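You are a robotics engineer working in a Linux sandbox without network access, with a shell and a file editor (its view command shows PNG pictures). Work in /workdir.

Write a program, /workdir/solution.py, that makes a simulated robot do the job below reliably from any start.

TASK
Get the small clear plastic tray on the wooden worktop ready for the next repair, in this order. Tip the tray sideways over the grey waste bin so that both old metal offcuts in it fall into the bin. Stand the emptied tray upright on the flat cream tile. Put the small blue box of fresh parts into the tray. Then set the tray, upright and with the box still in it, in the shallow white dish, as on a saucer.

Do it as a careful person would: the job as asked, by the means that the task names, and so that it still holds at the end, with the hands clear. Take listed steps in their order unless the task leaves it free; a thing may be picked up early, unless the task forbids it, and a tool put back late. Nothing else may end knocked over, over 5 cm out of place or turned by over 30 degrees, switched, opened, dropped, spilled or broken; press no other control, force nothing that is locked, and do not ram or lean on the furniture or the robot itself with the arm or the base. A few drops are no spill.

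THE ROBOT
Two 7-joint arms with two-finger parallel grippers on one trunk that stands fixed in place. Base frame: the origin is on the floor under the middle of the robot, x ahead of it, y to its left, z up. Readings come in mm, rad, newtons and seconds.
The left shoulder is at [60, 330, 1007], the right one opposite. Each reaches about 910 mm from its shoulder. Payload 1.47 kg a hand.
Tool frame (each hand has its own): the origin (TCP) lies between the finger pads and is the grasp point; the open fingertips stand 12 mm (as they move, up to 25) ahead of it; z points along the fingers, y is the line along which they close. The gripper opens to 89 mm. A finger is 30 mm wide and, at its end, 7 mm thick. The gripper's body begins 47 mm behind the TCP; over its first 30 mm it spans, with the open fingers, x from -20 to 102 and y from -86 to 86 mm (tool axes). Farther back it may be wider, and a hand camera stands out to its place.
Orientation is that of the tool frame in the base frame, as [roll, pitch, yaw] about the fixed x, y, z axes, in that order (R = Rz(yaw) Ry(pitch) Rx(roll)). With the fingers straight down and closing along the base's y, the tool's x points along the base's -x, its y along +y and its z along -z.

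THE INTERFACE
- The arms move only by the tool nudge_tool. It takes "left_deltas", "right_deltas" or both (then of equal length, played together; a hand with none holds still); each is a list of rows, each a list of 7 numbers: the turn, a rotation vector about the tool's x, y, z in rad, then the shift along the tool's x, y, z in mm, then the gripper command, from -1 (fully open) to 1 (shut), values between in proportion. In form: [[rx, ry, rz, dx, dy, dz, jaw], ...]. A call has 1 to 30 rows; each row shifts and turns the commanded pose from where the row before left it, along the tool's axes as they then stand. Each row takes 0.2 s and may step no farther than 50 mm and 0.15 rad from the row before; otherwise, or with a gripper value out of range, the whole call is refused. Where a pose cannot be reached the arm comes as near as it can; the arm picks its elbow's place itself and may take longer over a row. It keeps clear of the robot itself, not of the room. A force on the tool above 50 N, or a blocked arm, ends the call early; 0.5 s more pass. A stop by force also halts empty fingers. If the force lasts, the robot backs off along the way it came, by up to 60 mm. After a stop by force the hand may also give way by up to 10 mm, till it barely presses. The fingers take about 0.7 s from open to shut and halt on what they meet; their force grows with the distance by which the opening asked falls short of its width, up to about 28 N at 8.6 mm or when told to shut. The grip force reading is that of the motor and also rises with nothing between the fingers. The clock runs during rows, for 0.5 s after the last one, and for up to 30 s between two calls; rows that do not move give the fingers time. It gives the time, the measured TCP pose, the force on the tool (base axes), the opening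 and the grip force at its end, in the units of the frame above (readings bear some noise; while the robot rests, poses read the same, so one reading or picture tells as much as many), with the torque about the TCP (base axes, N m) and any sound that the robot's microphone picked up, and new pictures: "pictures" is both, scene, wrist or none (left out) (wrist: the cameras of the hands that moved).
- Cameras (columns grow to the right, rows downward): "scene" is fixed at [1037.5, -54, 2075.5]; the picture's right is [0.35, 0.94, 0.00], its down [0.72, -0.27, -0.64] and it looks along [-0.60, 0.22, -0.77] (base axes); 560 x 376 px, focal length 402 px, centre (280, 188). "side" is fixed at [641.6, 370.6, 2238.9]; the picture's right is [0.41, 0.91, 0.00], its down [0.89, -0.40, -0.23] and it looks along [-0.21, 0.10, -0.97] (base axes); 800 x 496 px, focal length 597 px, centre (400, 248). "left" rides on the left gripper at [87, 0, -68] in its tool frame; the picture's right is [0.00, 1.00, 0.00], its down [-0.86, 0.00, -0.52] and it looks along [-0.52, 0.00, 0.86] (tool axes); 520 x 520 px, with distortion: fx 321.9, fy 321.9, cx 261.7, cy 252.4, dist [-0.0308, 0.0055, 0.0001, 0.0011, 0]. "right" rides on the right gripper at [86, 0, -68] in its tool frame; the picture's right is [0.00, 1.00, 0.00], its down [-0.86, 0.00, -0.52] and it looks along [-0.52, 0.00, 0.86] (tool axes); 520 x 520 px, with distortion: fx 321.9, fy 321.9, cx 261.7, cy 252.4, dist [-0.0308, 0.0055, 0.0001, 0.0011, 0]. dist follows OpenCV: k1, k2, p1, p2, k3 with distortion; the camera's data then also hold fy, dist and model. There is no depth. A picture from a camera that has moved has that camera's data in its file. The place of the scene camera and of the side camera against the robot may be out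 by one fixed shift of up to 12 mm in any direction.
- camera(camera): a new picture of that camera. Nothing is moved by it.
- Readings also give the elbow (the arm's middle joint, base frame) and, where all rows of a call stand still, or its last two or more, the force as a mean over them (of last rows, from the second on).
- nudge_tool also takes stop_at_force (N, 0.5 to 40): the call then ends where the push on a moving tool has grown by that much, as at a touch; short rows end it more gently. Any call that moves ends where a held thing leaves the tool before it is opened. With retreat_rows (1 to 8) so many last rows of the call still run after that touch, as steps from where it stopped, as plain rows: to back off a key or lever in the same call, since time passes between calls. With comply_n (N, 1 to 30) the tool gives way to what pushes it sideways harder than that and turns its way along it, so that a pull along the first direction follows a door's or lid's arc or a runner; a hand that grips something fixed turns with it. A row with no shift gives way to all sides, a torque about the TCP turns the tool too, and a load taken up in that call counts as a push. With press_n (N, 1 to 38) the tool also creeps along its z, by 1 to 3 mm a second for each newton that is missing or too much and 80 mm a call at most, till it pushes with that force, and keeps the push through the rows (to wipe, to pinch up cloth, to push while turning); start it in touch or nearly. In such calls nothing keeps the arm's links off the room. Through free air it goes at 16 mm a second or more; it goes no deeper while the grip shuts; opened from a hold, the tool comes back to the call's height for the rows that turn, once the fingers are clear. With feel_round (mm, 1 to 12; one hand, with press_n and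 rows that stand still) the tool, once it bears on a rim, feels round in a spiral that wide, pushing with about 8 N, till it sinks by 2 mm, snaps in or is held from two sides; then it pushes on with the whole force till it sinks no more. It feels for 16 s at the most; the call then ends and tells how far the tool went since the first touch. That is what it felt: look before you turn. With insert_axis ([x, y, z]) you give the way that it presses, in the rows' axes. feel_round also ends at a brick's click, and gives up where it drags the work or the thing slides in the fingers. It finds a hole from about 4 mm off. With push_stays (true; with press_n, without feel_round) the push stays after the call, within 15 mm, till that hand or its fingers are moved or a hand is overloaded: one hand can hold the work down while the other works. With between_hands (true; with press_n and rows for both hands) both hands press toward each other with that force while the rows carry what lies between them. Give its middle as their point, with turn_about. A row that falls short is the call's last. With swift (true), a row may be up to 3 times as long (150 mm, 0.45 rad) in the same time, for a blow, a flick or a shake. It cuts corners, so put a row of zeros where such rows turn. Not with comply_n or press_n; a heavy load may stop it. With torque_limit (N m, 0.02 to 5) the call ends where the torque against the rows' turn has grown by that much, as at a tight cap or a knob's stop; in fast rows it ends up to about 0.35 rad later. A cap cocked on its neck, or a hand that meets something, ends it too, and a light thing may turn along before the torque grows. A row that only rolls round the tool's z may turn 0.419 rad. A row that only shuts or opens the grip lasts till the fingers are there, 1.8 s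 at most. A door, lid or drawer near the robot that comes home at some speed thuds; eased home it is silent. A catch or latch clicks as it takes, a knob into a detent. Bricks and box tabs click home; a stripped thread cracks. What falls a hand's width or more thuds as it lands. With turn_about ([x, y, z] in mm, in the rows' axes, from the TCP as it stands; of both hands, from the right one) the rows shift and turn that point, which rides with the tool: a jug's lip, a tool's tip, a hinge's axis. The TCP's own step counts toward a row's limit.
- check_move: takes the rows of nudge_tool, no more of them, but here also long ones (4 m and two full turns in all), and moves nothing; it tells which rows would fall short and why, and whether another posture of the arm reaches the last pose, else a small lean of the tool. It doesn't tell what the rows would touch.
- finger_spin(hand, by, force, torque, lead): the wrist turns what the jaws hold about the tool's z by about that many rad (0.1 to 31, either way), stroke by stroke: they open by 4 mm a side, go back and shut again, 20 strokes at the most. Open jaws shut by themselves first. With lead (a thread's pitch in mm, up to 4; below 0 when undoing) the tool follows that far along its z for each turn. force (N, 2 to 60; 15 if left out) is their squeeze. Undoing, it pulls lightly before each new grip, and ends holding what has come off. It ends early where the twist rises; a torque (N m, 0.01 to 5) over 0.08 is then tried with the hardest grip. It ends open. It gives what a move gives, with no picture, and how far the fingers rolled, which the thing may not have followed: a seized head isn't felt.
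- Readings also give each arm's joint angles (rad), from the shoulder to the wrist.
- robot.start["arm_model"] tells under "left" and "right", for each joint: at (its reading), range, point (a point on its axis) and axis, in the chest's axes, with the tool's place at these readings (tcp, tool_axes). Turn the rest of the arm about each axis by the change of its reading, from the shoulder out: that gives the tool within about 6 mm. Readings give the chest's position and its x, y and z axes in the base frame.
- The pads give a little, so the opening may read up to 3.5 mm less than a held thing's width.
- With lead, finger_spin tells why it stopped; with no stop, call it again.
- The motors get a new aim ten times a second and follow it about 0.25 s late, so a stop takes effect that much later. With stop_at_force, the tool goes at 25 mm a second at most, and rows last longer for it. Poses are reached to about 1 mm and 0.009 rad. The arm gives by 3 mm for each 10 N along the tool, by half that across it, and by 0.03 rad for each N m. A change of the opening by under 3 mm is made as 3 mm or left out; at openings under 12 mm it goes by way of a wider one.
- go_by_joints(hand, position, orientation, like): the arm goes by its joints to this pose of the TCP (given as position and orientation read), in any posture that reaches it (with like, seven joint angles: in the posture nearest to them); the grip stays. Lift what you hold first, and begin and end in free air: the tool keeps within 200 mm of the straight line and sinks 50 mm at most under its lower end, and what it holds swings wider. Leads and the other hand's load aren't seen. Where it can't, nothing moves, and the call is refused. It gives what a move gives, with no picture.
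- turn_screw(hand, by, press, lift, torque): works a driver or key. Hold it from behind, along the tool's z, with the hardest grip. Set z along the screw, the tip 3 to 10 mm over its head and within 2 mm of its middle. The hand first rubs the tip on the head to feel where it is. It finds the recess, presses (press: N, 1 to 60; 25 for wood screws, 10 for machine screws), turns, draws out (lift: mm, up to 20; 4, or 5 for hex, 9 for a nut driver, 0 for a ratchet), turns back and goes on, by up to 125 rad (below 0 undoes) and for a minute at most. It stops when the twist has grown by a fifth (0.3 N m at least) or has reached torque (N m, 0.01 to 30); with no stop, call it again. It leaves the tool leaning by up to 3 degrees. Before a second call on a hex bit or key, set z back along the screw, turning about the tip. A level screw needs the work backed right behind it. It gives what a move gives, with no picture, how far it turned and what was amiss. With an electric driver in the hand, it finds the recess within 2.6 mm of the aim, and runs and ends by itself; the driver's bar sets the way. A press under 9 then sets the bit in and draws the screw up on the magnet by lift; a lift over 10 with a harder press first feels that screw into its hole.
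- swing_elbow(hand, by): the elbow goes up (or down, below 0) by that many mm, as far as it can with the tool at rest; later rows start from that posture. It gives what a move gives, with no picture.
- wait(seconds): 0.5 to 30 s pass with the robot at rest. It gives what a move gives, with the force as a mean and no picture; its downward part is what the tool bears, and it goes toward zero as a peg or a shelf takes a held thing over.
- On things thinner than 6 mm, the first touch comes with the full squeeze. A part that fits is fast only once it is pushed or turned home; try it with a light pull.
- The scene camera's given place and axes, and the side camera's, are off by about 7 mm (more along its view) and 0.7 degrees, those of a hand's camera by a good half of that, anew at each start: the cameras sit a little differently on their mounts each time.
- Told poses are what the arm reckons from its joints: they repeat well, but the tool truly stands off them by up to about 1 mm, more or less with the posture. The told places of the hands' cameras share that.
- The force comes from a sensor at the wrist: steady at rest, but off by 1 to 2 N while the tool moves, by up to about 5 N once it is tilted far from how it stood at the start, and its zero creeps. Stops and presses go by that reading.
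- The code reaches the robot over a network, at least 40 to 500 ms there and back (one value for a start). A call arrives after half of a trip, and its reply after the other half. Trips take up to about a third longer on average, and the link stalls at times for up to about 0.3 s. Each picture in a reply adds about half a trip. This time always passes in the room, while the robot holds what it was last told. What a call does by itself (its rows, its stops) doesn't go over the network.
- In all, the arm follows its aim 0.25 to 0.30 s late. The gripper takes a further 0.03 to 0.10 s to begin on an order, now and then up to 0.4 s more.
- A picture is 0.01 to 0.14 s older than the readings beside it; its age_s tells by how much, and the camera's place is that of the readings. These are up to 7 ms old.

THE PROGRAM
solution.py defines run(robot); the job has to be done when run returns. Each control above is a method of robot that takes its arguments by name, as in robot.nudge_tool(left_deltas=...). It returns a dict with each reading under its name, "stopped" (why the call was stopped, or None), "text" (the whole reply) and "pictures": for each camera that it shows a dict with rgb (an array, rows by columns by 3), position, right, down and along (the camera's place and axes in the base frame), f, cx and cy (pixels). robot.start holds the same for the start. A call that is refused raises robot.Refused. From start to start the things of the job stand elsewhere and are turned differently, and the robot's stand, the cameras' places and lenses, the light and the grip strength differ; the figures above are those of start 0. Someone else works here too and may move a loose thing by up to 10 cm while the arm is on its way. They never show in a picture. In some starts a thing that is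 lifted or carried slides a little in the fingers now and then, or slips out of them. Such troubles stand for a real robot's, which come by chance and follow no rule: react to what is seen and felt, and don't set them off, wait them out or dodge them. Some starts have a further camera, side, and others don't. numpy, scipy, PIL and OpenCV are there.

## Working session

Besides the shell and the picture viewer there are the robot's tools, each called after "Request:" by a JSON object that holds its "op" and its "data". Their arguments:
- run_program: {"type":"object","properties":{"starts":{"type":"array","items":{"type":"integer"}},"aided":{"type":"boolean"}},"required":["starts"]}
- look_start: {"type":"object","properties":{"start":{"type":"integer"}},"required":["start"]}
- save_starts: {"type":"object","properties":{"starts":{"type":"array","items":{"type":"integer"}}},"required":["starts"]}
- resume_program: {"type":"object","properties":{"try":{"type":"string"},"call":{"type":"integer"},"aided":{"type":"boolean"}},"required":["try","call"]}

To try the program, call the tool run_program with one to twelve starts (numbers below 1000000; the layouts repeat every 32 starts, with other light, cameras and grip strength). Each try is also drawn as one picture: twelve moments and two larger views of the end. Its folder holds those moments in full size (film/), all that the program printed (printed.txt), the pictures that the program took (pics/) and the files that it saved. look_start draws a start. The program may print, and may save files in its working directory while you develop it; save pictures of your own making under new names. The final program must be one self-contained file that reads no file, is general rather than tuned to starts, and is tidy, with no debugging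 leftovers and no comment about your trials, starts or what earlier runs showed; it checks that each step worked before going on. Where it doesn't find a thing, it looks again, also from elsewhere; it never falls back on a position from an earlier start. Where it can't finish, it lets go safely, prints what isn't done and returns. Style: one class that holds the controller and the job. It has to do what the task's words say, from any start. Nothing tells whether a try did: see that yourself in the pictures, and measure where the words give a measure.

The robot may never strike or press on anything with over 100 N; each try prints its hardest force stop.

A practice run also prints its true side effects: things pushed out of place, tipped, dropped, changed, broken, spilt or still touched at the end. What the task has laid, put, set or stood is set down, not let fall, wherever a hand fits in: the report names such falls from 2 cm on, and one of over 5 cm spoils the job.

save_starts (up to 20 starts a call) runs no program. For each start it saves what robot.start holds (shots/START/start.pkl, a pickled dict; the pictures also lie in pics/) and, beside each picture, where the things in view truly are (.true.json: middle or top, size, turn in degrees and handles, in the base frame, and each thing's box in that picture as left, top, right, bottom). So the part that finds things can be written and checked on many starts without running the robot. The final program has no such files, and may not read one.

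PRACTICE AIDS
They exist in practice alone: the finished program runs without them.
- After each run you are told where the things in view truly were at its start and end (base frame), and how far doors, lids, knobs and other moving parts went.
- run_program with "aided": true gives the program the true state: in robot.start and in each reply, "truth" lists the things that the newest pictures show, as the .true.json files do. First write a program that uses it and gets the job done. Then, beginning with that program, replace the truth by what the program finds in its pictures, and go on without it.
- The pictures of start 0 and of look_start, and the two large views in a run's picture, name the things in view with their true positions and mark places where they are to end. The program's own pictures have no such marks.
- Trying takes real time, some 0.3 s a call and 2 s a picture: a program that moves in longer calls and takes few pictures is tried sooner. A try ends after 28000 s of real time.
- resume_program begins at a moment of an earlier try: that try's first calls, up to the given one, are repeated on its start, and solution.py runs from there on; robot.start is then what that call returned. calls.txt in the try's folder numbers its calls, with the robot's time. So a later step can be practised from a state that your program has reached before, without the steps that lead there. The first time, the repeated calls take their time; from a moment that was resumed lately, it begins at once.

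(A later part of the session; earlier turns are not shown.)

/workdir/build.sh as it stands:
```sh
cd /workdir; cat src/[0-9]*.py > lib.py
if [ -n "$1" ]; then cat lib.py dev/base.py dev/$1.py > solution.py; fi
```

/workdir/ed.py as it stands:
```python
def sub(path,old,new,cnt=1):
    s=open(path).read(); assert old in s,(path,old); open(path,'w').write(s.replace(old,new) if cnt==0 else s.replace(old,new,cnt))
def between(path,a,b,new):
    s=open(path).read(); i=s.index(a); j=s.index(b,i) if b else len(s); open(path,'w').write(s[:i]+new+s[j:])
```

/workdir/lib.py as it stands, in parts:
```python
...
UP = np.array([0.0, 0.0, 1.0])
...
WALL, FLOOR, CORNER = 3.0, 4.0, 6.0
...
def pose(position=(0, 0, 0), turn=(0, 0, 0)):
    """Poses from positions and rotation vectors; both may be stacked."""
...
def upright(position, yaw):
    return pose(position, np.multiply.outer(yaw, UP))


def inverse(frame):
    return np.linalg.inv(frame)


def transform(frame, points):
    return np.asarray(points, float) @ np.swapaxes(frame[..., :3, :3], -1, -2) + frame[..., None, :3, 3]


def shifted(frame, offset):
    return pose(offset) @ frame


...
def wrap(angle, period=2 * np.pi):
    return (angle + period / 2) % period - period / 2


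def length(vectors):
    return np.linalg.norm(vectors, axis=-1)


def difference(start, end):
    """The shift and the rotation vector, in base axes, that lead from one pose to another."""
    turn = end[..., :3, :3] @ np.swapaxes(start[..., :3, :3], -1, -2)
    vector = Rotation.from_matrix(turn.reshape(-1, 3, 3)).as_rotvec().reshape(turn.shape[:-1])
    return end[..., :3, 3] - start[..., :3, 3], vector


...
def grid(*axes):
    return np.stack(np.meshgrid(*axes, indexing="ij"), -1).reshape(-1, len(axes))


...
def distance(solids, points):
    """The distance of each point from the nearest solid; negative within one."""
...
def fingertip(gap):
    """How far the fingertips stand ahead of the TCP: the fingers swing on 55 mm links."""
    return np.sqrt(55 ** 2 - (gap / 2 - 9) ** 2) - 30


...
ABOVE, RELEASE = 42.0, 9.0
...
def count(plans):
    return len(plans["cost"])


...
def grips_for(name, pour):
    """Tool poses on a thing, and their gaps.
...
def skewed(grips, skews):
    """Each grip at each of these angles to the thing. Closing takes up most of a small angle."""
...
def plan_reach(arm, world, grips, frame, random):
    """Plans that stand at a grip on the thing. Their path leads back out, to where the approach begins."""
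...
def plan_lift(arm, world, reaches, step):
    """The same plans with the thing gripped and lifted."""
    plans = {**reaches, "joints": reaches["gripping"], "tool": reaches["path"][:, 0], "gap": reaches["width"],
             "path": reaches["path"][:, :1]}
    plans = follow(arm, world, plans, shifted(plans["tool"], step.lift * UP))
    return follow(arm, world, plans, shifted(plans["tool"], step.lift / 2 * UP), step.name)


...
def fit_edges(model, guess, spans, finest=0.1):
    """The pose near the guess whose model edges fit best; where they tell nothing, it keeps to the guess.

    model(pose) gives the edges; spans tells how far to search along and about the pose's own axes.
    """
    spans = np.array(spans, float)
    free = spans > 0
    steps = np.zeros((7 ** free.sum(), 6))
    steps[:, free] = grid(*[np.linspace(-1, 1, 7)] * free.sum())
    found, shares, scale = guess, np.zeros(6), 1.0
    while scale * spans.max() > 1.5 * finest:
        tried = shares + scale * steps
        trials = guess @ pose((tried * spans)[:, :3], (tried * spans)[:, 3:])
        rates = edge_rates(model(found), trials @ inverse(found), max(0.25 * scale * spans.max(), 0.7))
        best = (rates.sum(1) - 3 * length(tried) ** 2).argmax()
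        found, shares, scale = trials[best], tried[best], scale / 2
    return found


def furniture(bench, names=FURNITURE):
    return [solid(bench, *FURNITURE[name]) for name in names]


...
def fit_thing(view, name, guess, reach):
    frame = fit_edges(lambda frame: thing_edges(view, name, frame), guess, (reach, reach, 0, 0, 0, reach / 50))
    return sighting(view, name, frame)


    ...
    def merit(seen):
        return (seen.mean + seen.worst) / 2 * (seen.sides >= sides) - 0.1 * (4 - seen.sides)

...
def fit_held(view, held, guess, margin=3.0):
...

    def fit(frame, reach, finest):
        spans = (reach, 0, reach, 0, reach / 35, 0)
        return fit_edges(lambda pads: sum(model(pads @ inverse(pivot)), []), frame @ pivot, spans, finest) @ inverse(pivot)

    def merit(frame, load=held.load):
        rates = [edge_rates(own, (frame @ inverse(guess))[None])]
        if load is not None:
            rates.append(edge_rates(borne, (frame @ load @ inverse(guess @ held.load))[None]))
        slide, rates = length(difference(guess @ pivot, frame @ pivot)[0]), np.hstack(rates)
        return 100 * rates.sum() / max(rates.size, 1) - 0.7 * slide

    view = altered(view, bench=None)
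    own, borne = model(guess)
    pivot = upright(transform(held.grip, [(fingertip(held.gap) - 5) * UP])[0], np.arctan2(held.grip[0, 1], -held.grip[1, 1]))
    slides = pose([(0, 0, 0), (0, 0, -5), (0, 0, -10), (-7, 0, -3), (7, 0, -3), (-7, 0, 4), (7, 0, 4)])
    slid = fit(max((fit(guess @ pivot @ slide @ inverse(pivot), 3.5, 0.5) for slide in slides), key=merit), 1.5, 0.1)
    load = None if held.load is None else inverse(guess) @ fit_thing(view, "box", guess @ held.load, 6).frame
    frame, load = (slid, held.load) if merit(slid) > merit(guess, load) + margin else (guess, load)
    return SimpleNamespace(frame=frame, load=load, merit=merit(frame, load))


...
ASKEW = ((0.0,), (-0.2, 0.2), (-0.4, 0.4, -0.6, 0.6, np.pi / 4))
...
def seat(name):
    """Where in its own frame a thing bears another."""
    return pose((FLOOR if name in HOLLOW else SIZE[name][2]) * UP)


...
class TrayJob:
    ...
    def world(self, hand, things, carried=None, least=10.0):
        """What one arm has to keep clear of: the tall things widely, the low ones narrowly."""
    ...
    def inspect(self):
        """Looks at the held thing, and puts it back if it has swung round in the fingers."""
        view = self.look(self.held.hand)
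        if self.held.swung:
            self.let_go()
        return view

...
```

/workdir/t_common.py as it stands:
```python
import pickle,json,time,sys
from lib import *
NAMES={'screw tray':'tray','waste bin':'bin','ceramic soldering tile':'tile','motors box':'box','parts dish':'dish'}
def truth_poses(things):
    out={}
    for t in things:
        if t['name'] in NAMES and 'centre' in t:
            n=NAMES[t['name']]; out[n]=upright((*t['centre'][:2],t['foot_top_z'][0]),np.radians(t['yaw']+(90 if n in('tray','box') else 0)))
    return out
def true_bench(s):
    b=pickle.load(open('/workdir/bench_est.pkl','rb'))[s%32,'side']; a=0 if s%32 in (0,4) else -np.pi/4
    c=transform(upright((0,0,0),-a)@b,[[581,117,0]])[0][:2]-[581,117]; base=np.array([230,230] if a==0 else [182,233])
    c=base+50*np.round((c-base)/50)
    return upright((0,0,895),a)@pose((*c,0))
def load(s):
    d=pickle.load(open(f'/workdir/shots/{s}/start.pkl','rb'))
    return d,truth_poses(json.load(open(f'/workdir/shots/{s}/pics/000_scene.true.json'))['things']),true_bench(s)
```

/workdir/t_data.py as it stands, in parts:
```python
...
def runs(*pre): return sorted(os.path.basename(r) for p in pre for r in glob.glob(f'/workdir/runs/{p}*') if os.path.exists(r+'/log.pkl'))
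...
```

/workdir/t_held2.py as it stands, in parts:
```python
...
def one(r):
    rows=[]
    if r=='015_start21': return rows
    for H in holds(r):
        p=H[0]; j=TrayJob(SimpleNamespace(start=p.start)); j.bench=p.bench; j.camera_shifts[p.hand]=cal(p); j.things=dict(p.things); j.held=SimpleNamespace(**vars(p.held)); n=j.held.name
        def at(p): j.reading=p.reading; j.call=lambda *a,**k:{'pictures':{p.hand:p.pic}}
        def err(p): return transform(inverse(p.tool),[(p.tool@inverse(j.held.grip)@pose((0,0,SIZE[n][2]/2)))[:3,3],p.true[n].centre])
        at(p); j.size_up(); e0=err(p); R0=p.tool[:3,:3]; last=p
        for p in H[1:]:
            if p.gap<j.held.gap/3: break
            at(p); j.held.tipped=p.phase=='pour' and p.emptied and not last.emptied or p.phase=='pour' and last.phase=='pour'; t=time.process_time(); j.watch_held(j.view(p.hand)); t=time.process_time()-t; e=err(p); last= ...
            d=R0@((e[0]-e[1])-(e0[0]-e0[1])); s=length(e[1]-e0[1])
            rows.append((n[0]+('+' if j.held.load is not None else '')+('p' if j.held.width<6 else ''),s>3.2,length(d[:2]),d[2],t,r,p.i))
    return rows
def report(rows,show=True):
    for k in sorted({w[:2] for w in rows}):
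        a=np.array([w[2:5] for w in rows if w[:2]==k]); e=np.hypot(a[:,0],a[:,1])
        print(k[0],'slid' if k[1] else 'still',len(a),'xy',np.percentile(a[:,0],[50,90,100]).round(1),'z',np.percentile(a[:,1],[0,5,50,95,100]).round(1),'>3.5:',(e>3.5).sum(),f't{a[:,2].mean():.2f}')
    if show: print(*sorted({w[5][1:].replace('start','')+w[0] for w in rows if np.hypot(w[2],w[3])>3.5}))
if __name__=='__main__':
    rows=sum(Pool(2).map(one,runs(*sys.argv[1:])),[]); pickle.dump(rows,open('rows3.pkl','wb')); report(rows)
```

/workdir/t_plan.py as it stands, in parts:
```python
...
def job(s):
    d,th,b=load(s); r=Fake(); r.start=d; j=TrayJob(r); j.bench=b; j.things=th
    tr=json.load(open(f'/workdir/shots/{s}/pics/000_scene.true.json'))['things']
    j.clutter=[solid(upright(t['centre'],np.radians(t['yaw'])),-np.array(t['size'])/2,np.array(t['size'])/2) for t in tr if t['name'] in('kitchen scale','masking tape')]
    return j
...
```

View /workdir/view/m.png

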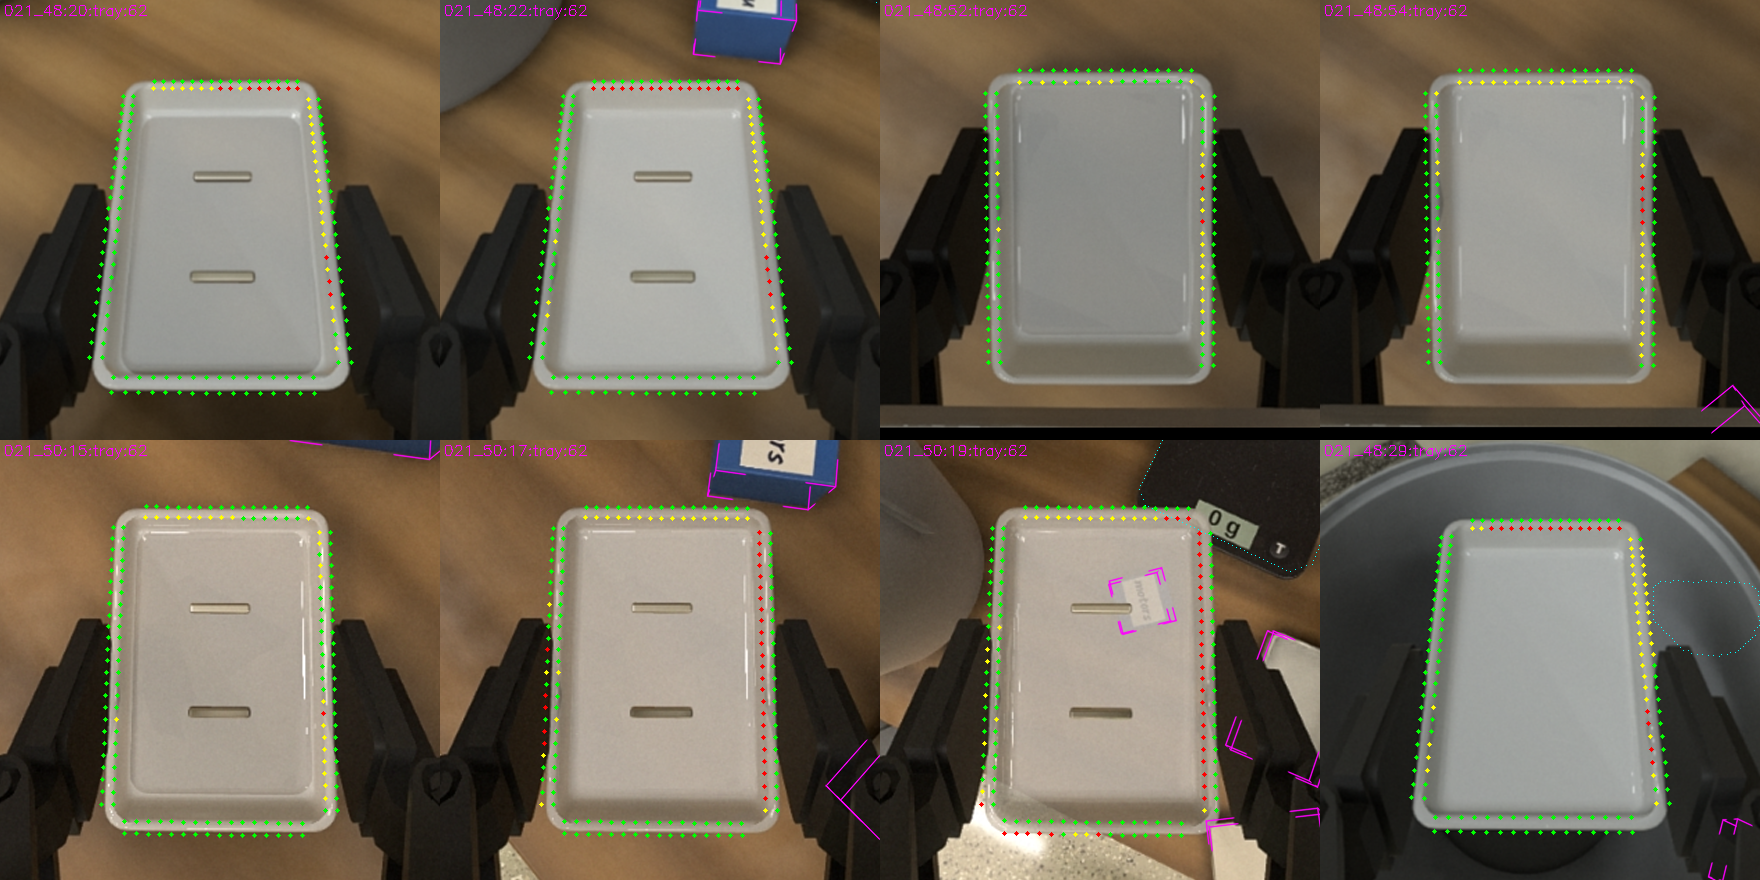

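```bash
cd /workdir && export OMP_NUM_THREADS=1 OPENBLAS_NUM_THREADS=1 && python - <<'E'
from ed import *
p='src/32_find.py'
sub(p,'''    def fit(frame, reach, finest):
        spans = (reach, 0, reach, 0, reach / 35, 0)
''','''    def fit(frame, reach, sway, finest):
        spans = (reach, sway, reach, 0, reach / 35, 0)
''')
sub(p,'''        slide, rates = length(difference(guess @ pivot, frame @ pivot)[0]), np.hstack(rates)
        return 100 * rates.sum() / max(rates.size, 1) - 0.7 * slide
''','''        slide, rates = difference(guess @ pivot, frame @ pivot)[0], np.hstack(rates)
        return 100 * rates.sum() / max(rates.size, 1) - 0.7 * length(slide) - 1.5 * max(slide[2], 0)
''')
between(p,'    slid = fit(max(','    return SimpleNamespace(frame=frame, load=load','''    slid = max((fit(guess @ pivot @ slide @ inverse(pivot), 3.5, 1.5, 0.5) for slide in slides), key=merit)
    slid, still = fit(slid, 1.5, 0.7, 0.1), fit(guess, 0, 1.5, 0.1)
    load = None if held.load is None else inverse(still) @ fit_thing(view, "box", still @ held.load, 6).frame
    frame, load = (slid, held.load) if merit(slid) > merit(still, load) + margin else (still, load)
''')
p='src/30_see.py'
sub(p,'''    steps = np.zeros((7 ** free.sum(), 6))
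    steps[:, free] = grid(*[np.linspace(-1, 1, 7)] * free.sum())
''','''    steps = grid(*[np.linspace(-1, 1, 7 if free.sum() < 4 else 5) if span else [0] for span in spans])
''')
sub(p,'''    free = spans > 0
''','')
sub(p,'7 if free.sum() < 4 else 5','7 if np.count_nonzero(spans) < 4 else 5')
s=open('t_held2.py').read().replace("if r=='015_start21': return rows","if r in('015_start21','018_start32'): return rows");open('t_held2.py','w').write(s)
E
cp lib.py /tmp/lib_old.py; python t_held2.py 016 017 018 021 2>/dev/null; sh build.sh real && python t_held2.py 016 017 018 021 2>/dev/null
```

```text
b still 190 xy [0.7 1.4 2.5] z [-2.3 -1.6 -0.4  0.9  3.6] >3.5: 2 t0.15
b slid 23 xy [0.7 2.1 2.9] z [-2.1 -2.  -1.2 -0.2 -0. ] >3.5: 0 t0.17
dp still 32 xy [0.5 1.  1.5] z [-0.5 -0.4  0.   2.   2.5] >3.5: 0 t0.15
t still 139 xy [0.8 1.5 4. ] z [-3.6 -1.8 -0.5  0.6  9.7] >3.5: 5 t0.19
t slid 53 xy [0.8 1.5 1.9] z [-2.8 -2.1 -0.7  5.8  8.4] >3.5: 4 t0.19
t+ still 80 xy [0.6 1.3 2.4] z [-2.1 -0.6  0.   0.8  1.3] >3.5: 0 t0.30
t+p still 68 xy [0.8 1.7 2.2] z [-3.8 -1.7  0.   1.2  1.4] >3.5: 1 t0.24
tp still 86 xy [0.9 1.6 3. ] z [-1.4 -0.9  0.1  1.5  1.9] >3.5: 0 t0.12
tp slid 19 xy [1.  2.1 2.9] z [-1.3 -1.1 -0.3  1.7  1.8] >3.5: 0 t0.13
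16_21t+p 17_34t 17_7b 21_48t 21_50t 21_54b
b still 190 xy [0.7 1.5 2.9] z [-1.9 -1.5 -0.3  0.7  1.3] >3.5: 0 t0.22
b slid 23 xy [0.6 2.3 3.2] z [-1.7 -1.7 -0.8  0.   0.3] >3.5: 0 t0.24
dp still 32 xy [0.6 1.1 1.3] z [-0.5 -0.4  0.   0.7  0.8] >3.5: 0 t0.23
t still 139 xy [0.8 1.4 3.1] z [-2.9 -1.2 -0.2  0.5  1. ] >3.5: 0 t0.30
t slid 53 xy [0.8 1.6 2.6] z [-1.9 -1.5 -0.5  0.6  1.2] >3.5: 0 t0.31
t+ still 80 xy [0.6 1.4 2.1] z [-1.3 -0.7  0.   0.8  1.2] >3.5: 0 t0.43
t+p still 68 xy [1.2 2.5 5.3] z [-2.3 -1.3 -0.2  1.1  1.3] >3.5: 2 t0.33
tp still 86 xy [0.8 1.5 3.1] z [-2.3 -1.1  0.1  1.4  2.3] >3.5: 0 t0.18
tp slid 19 xy [1.6 3.1 4. ] z [-3.7 -2.3 -1.5 -0.3  0.6] >3.5: 3 t0.19
16_21tp 16_2tp 17_18t+p
```

```bash
cd /workdir && export OMP_NUM_THREADS=1 OPENBLAS_NUM_THREADS=1 && cat > t_held3.py <<'E'
from t_held2 import *
import inspect
src=inspect.getsource(lib.fit_held)
V={'a':("(reach, sway, reach","(reach, sway*(1 if held.width>6 else .4), reach"),
   'b':("- 1.5 * max(slide[2], 0)","- 1.5 * max(slide[2], 0) - 2*abs(slide@(guess@pivot)[:3,1])"),
   'c':("- 1.5 * max(slide[2], 0)","- 0.7 * max(slide[2], 0)"),
   'd':("- 1.5 * max(slide[2], 0)","- 1.5 * max(slide[2], 0)- 15*length(difference(guess,frame)[1])")}
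def onep(r): return [w for w in one(r)]
if __name__=='__main__':
    for v in sys.argv[1:]:
        s=src
        for c in v: assert V[c][0] in s; s=s.replace(*V[c])
        exec(s,lib.__dict__); print('==',v)
        rows=sum(Pool(2).map(onep,runs('016','017','018','021')),[]); report([w for w in rows if w[0] not in('dp','b')])
E
python t_held3.py a bc 2>/dev/null
```

```text
== a
t still 139 xy [0.8 1.4 3.1] z [-2.9 -1.2 -0.2  0.5  1. ] >3.5: 0 t0.28
t slid 53 xy [0.8 1.6 2.6] z [-1.9 -1.5 -0.5  0.6  1.2] >3.5: 0 t0.28
t+ still 80 xy [0.6 1.4 2.1] z [-1.3 -0.7  0.   0.8  1.2] >3.5: 0 t0.39
t+p still 68 xy [1.  1.5 2.3] z [-3.1 -1.8 -0.2  1.   1.3] >3.5: 0 t0.29
tp still 86 xy [0.8 1.4 3.2] z [-1.7 -1.1  0.   0.9  1.4] >3.5: 0 t0.17
tp slid 19 xy [1.1 2.  2.8] z [-1.5 -1.4 -0.7  1.   1.1] >3.5: 0 t0.17

== bc
t still 139 xy [0.8 1.4 3.1] z [-2.9 -1.3 -0.3  0.5  1. ] >3.5: 0 t0.26
t slid 53 xy [0.8 1.7 2.6] z [-1.9 -1.5 -0.5  0.7  1.2] >3.5: 0 t0.26
t+ still 80 xy [0.6 1.4 2.1] z [-1.3 -0.6  0.1  0.8  1.2] >3.5: 0 t0.37
t+p still 68 xy [1.1 2.4 3.2] z [-2.1 -1.1 -0.2  1.1  1.3] >3.5: 0 t0.29
tp still 86 xy [0.8 1.5 3.1] z [-2.3 -1.1  0.1  1.4  2. ] >3.5: 0 t0.16
tp slid 19 xy [1.6 2.5 2.9] z [-2.6 -2.4 -1.5 -0.2 -0.1] >3.5: 1 t0.17
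16_21tp
```

```bash
cd /workdir && export OMP_NUM_THREADS=1 OPENBLAS_NUM_THREADS=1 && python - <<'E'
from ed import *
p='src/32_find.py'
sub(p,"spans = (reach, sway, reach,","spans = (reach, sway * (1 if held.width > 2 * WALL else 0.4), reach,")
E
sh build.sh real; grep -h "MOVED.*\(pick_up\|after\|look_around\)" runs/01[5-9]*/dev.txt runs/02*/dev.txt | grep -v "dish\|tile" | cut -c1-110 | head -20
cat > t_moved.py <<'E'
# how often is a displaced box out of reach?
from t_plan import *
from multiprocessing import Pool
import lib
def cases(s,n=6):
    j=job(s); rnd=np.random.default_rng(s); out=[]; j.things['tray']=j.things['tile']@seat('tile'); F=j.things['box']; w=j.world('left',j.things,'box')
    while len(out)<n:
        a,d=rnd.uniform(0,6.28),rnd.uniform(40,100); G=shifted(F,(d*np.cos(a),d*np.sin(a),0))
        feet=transform(G,grid((-23,0,23),(-23,0,23),[8,30]))
        if distance(w.tall+w.low[1:],feet).min()>6 and distance(furniture(j.bench,['cupboard']),feet-200*UP).max()<-10: out.append(G)
    return j,out
def reach(j,least):
    best=99
    for skews in ASKEW:
        for hand,arm in j.arms.items():
            r=plan_reach(arm,j.world(hand,j.things,None,least),skewed(grips_for('box',False),skews),j.things['box'],j.random)
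            r=plan_lift(arm,j.world(hand,j.things,'box',least),r,SimpleNamespace(name='box',lift=ABOVE))
            if count(r): best=min(best,r['cost'].min())
        if best<9: break
    return best
def one(s):
    j,G=cases(s); out=[]
    if s==19: G.append(upright((675,24,895),np.radians(51)))
    for k,g in enumerate(G):
        j.things['box']=g; c=reach(j,10.); c=c if c<30 else 100+reach(j,4.)
        out.append((s,k,c,g,length((g-j.things['bin'])[:2,3]),(inverse(j.bench)@g)[:2,3]))
    return out
if __name__=='__main__':
    R=sum(Pool(2).map(one,range(31)),[]); pickle.dump(R,open('moved.pkl','wb')); c=np.array([r[2] for r in R])
    print(len(c),'easy',(c<9).sum(),'hard',((c>=9)&(c<30)).sum(),'tight',((c>=100)&(c<130)).sum(),'none',(c>=130).sum())
    print(*[f"{r[0]}.{r[1]}:{r[3][:2,3].round()} bin{r[4]:.0f} b{r[5].round()} {r[2]-100:.0f}" for r in R if r[2]>=130],sep='\n')
E
time python t_moved.py
```

```text
[44] MOVED box [699.0, 1.0, 895.0] y24 -> [640.0, 0.0, 895.0] y22 pick_up
[195] MOVED box [682.0, -88.0, 899.0] y49 -> [683.0, -88.0, 962.0] y49 pick_up
[93] MOVED box [742.0, 143.0, 895.0] y16 -> [738.0, 151.0, 895.0] y4 pick_up
[80] MOVED box [627.0, -139.0, 895.0] y-117 -> [690.0, -194.0, 895.0] y-116 pick_up
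[81] MOVED box [690.0, -194.0, 895.0] y-116 -> [699.0, -201.0, 895.0] y-116 pick_up
[50] MOVED box [904.0, -167.0, 895.0] y120 -> [914.0, -177.0, 895.0] y143 pick_up
[41] MOVED box [704.0, -28.0, 895.0] y47 -> [675.0, 24.0, 895.0] y51 pick_up
[42] MOVED box [774.0, 2.0, 895.0] y-129 -> [736.0, 42.0, 895.0] y-129 pick_up
[43] MOVED box [736.0, 42.0, 895.0] y-129 -> [729.0, 49.0, 895.0] y-129 pick_up
[44] MOVED box [729.0, 49.0, 895.0] y-129 -> [723.0, 55.0, 895.0] y-129 after
187 easy 180 hard 0 tight 2 none 5
8.2:[ 958. -124.] bin460 b[533. 356.] 99
9.5:[709.  19.] bin131 b[306. 232.] 99
14.5:[674.  93.] bin137 b[229. 259.] 99
19.6:[675.  24.] bin139 b[278. 261.] 99
20.3:[925.  21.] bin377 b[407. 435.] 99
real	0m13.927s
user	0m25.770s
sys	0m0.313s
```

```bash
cd /workdir && export OMP_NUM_THREADS=1 OPENBLAS_NUM_THREADS=1 && cat > t_moved2.py <<'E'
from t_plan import *
np.set_printoptions(suppress=True,precision=0)
R=[r for r in pickle.load(open('moved.pkl','rb')) if r[2]>=100]
def sample_grips(rnd,n,roll,back,slack):
    head=rnd.uniform(0,2*np.pi,n); lean=rnd.uniform(-.2,1.35,n); ro=rnd.uniform(-roll,roll,n); b=rnd.uniform(0,back,n)
    sk=np.abs(wrap(head,np.pi/2)); ext=47*(np.cos(sk)+np.sin(sk))
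    g=upright(np.zeros((n,3)),head)@pose(np.column_stack([-b,0*b,0*b]),np.column_stack([ro,0*ro,0*ro]))@pose(turn=np.column_stack([0*lean,-lean,0*lean]))@pose(turn=(np.pi,0,0))
    c=np.column_stack([-15*np.clip(lean/.5,-1,1),0*lean,0*lean+fingertip(47)-5]); g[:,:2,3]-=np.einsum('nij,nj->ni',g[:,:3,:3],c)[:,:2]
    g[:,2,3]=17+fingertip(47)*np.cos(lean)+15*np.abs(np.sin(lean))
    return {'grip':g,'open':g,'width':ext,'gap':np.minimum(ext+slack,86),'cost':0*b,'kind':np.arange(n),'info':np.degrees(np.column_stack([sk,lean,ro,np.radians(b)]))}
for s,k,c,G,_,_ in R:
    j=job(s); j.things['tray']=j.things['tile']@seat('tile'); j.things['box']=G; line=f'{s}.{k}'
    for name,a in (('fine',(0,0,30)),('narrow',(0,0,12)),('back',(0,15,12)),('roll',(.4,0,16)),('all',(.4,15,14))):
        best=None
        for hand,arm in j.arms.items():
            r=plan_reach(arm,j.world(hand,j.things,None,6.),sample_grips(j.random,3000,*a),G,j.random)
            if count(r) and (best is None or r['cost'][0]<best[0]): best=(r['cost'][0],hand[0],r['info'][0],count(r))
        line+=f' | {name} '+(f'{best[0]:.0f}{best[1]} {best[2]} n{best[3]}' if best else '-')
    print(line)
E
python t_moved2.py
```

```text
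1.4 | fine -0r [23. 69.  0.  0.] n129 | narrow -0r [24. 69.  0.  0.] n133 | back -0r [26. 63.  0. 14.] n127 | roll -0r [21. 65. -6.  0.] n132 | all -0r [29. 69.  6. 13.] n131
4.5 | fine 3l [ 9. 51.  0.  0.] n13 | narrow 2l [ 8. 52.  0.  0.] n11 | back 1l [14. 48.  0. 13.] n18 | roll 5l [12. 55.  7.  0.] n4 | all 2l [ 30.  38. -20.  13.] n19
8.2 | fine - | narrow - | back 0r [26. 69.  0. 14.] n110 | roll - | all 1r [ 20.  64. -12.  13.] n88
9.5 | fine - | narrow - | back 2r [28. 74.  0. 12.] n80 | roll 9r [ 45.  68. -22.   0.] n32 | all -0r [ 38.  69. -23.  14.] n77
14.5 | fine - | narrow - | back - | roll - | all -
19.6 | fine - | narrow - | back 2r [32. 66.  0.  8.] n93 | roll 4r [ 23.  68. -15.   0.] n67 | all 1r [ 28.  62. -21.  13.] n107
20.3 | fine - | narrow - | back 4l [16. 65.  0. 15.] n12 | roll - | all 4l [20. 64.  5. 15.] n7
```

```bash
cd /workdir; wc -l src/*.py dev/*.py; cat build.sh; cat src/10_head.py
```

```text
   179 src/10_head.py
   515 src/20_arm.py
   211 src/30_see.py
   258 src/32_find.py
    79 src/40_steps.py
   232 src/50_job.py
   178 src/55_look.py
   204 src/60_run.py
    34 dev/aid.py
    74 dev/base.py
    34 dev/e1.py
    36 dev/e2.py
    25 dev/real.py
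    13 dev/resume.py
     6 dev/x.py
  2078 total
cd /workdir; cat src/[0-9]*.py > lib.py
if [ -n "$1" ]; then cat lib.py dev/base.py dev/$1.py > solution.py; fi
"""Empty the parts tray into the bin, stand it on the tile, put the box in it and set it in the dish.

Lengths are in mm and angles in rad. A pose is a 4 x 4 matrix. A thing's own frame lies in the
middle of its foot, with x along its longer side and z upward.
"""
import itertools
from types import SimpleNamespace

import cv2
import numpy as np
from scipy.spatial.transform import Rotation

HANDS = ("left", "right")
OTHER = {"left": "right", "right": "left"}
UP = np.array([0.0, 0.0, 1.0])

# The things of the job: outer sizes, and the wall, floor and corner radius of the two that are hollow.
SIZE = {"dish": (110, 80, 16), "tile": (100, 76, 12), "tray": (85, 60, 18), "box": (47, 47, 34)}
HOLLOW = ("tray", "dish")
WALL, FLOOR, CORNER = 3.0, 4.0, 6.0
# Heights are known better than places, so the fingers may pass this much nearer to a level surface.
SKIM = 1.5
BIN_HEIGHT, BIN_FOOT, BIN_RIM = 270.0, 95.0, 120.0

# The workbench, as lower and upper corners in its own frame: from the front corner of the
# worktop, x along the front edge and y toward the wall.
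WORKTOP_Z = 895.0
WORK_MIDDLE = np.array([420.0, 180.0, 0.0])
FURNITURE = {
    "worktop": ((0, 0, -30), (1500, 620, 0)),
    "cupboard": ((0, 0, -895), (1500, 620, -30)),
    "wall": ((-1500, 620, -895), (1500, 700, 1500)),
    "shelf": ((0, 360, 400), (1500, 620, 427)),
    "stock": ((180, 385, 427), (1500, 620, 485)),
    "cabinet": ((581, 117, 0), (1090, 300, 230)),
    "handles": ((612, 85, 0), (1060, 117, 205)),
}
# Other things on the worktop are mapped in cells of this size, and taken to be this high.
CELL, CLUTTER_HEIGHT = 4, 26.0
# The robot's own plate, mast and head, in the base frame.
STAND = (((-130, -450, 600), (150, 450, 750)), ((-100, -40, 750), (-20, 40, 1480)), ((-140, -90, 1450), (60, 90, 1700)))


# ---------------------------------------------------------------------------------- geometry

def pose(position=(0, 0, 0), turn=(0, 0, 0)):
    """Poses from positions and rotation vectors; both may be stacked."""
    position, turn = np.broadcast_arrays(np.asarray(position, float), np.asarray(turn, float))
    result = np.zeros(position.shape[:-1] + (4, 4))
    turns = Rotation.from_rotvec(turn.reshape(-1, 3).copy()).as_matrix()
    result[..., :3, :3] = turns.reshape(position.shape + (3,))
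    result[..., :3, 3] = position
    result[..., 3, 3] = 1
    return result


def upright(position, yaw):
    return pose(position, np.multiply.outer(yaw, UP))


def inverse(frame):
    return np.linalg.inv(frame)


def transform(frame, points):
    return np.asarray(points, float) @ np.swapaxes(frame[..., :3, :3], -1, -2) + frame[..., None, :3, 3]


def shifted(frame, offset):
    return pose(offset) @ frame


def turned(frame, turn):
    """The pose turned about its own origin by a rotation vector in base axes."""
    result = pose(turn=turn) @ frame
    result[..., :3, 3] = frame[..., :3, 3]
    return result


def yaw_of(frame):
    return np.arctan2(frame[..., 1, 0], frame[..., 0, 0])


def lean_of(frame):
    return np.arccos(np.clip(frame[..., 2, 2], -1, 1))


def wrap(angle, period=2 * np.pi):
    return (angle + period / 2) % period - period / 2


def length(vectors):
    return np.linalg.norm(vectors, axis=-1)


def difference(start, end):
    """The shift and the rotation vector, in base axes, that lead from one pose to another."""
    turn = end[..., :3, :3] @ np.swapaxes(start[..., :3, :3], -1, -2)
    vector = Rotation.from_matrix(turn.reshape(-1, 3, 3)).as_rotvec().reshape(turn.shape[:-1])
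    return end[..., :3, 3] - start[..., :3, 3], vector


def partway(start, end, share):
    shift, turn = difference(start, end)
    return shifted(turned(start, share * turn), share * shift)


def near(first, second, shift, turn):
    offset, vector = difference(first, second)
    return length(offset) < shift and length(vector) < turn


def grid(*axes):
    return np.stack(np.meshgrid(*axes, indexing="ij"), -1).reshape(-1, len(axes))


def solid(frame, low, high, kind="block"):
    """A block, an open-topped block ("hollow") or the bin's cone ("bin"), between two corners."""
    low, high = np.asarray(low, float), np.asarray(high, float)
    centre = frame @ pose((low + high) / 2)
    return SimpleNamespace(frame=centre, back=inverse(centre), half=(high - low) / 2, kind=kind)


def thing_solid(name, frame):
    if name == "bin":
        return solid(frame, (-BIN_RIM, -BIN_RIM, 0), (BIN_RIM, BIN_RIM, BIN_HEIGHT), "bin")
    x, y, z = SIZE[name]
    return solid(frame, (-x / 2, -y / 2, 0), (x / 2, y / 2, z), "hollow" if name in HOLLOW else "block")


def distance(solids, points):
    """The distance of each point from the nearest solid; negative within one."""
    flat = np.ascontiguousarray(np.reshape(points, (-1, 3)).T, np.float32)
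    nearest = np.full(flat.shape[1], 1e4, np.float32)
    for body in solids:
        back, half = body.back.astype(np.float32), body.half.astype(np.float32)
        local = back[:3, :3] @ flat + back[:3, 3:]
        beyond = np.abs(local) - half[:, None]
        if body.kind == "map":
            cells = np.clip(local[:2] / CELL + 0.5, 0, np.array(body.field.shape)[:, None] - 1).astype(int)
            beyond = np.stack([body.field[cells[0], cells[1]], beyond[2]])
        if body.kind == "bin":
            flare = np.clip(local[2] / half[2] + 1, 0, 2) * (BIN_RIM - BIN_FOOT) / 2
            beyond = np.stack([np.abs(np.hypot(local[0], local[1]) - BIN_FOOT - flare + 5) - 5, beyond[2]])
        gap = np.sqrt((np.maximum(beyond, 0) ** 2).sum(0)) + np.minimum(beyond.max(0), 0)
        if body.kind == "hollow":
            above_floor = local[2] + half[2] - FLOOR + SKIM
            from_wall = np.hypot(np.maximum(-beyond[:2].max(0) - WALL, 0), np.maximum(beyond[2], 0))
            inside = beyond[:2].max(0) < -WALL
            gap = np.where(inside, np.minimum(above_floor, from_wall), gap)
        np.minimum(nearest, gap, out=nearest)
    return nearest.reshape(np.shape(points)[:-1])


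def entry(low, high, start, rays):
    """How far along each ray it enters the block between two corners; infinite where it misses."""
    enter, leave = 0, np.inf
    for axis in range(3):
        rate = 1 / (rays[..., axis] + 1e-9)
        first, second = (low[axis] - start[..., axis]) * rate, (high[axis] - start[..., axis]) * rate
        enter, leave = np.maximum(enter, np.minimum(first, second)), np.minimum(leave, np.maximum(first, second))
    return np.where(enter < leave, enter, np.inf)


def hidden(solids, eye, points):
    """Which points a solid hides from the eye."""
    result = np.zeros(np.shape(points)[:-1], bool)
    for body in solids:
        start = transform(body.back, [eye])[0]
        rays = transform(body.back, points) - start
        if body.kind == "bin":
            for share in np.linspace(0, 1, 12):
                along = ((2 * share - 1) * body.half[2] - start[2]) / (rays[..., 2] + 1e-9)
                radius = length(start[:2] + along[..., None] * rays[..., :2])
                result |= (radius < BIN_FOOT + share * (BIN_RIM - BIN_FOOT) + 5) & (along > 0) & (along < 0.99)
        else:
            result |= entry(-body.half, body.half, start, rays) < 1 - 2 / length(rays)
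    return result
```

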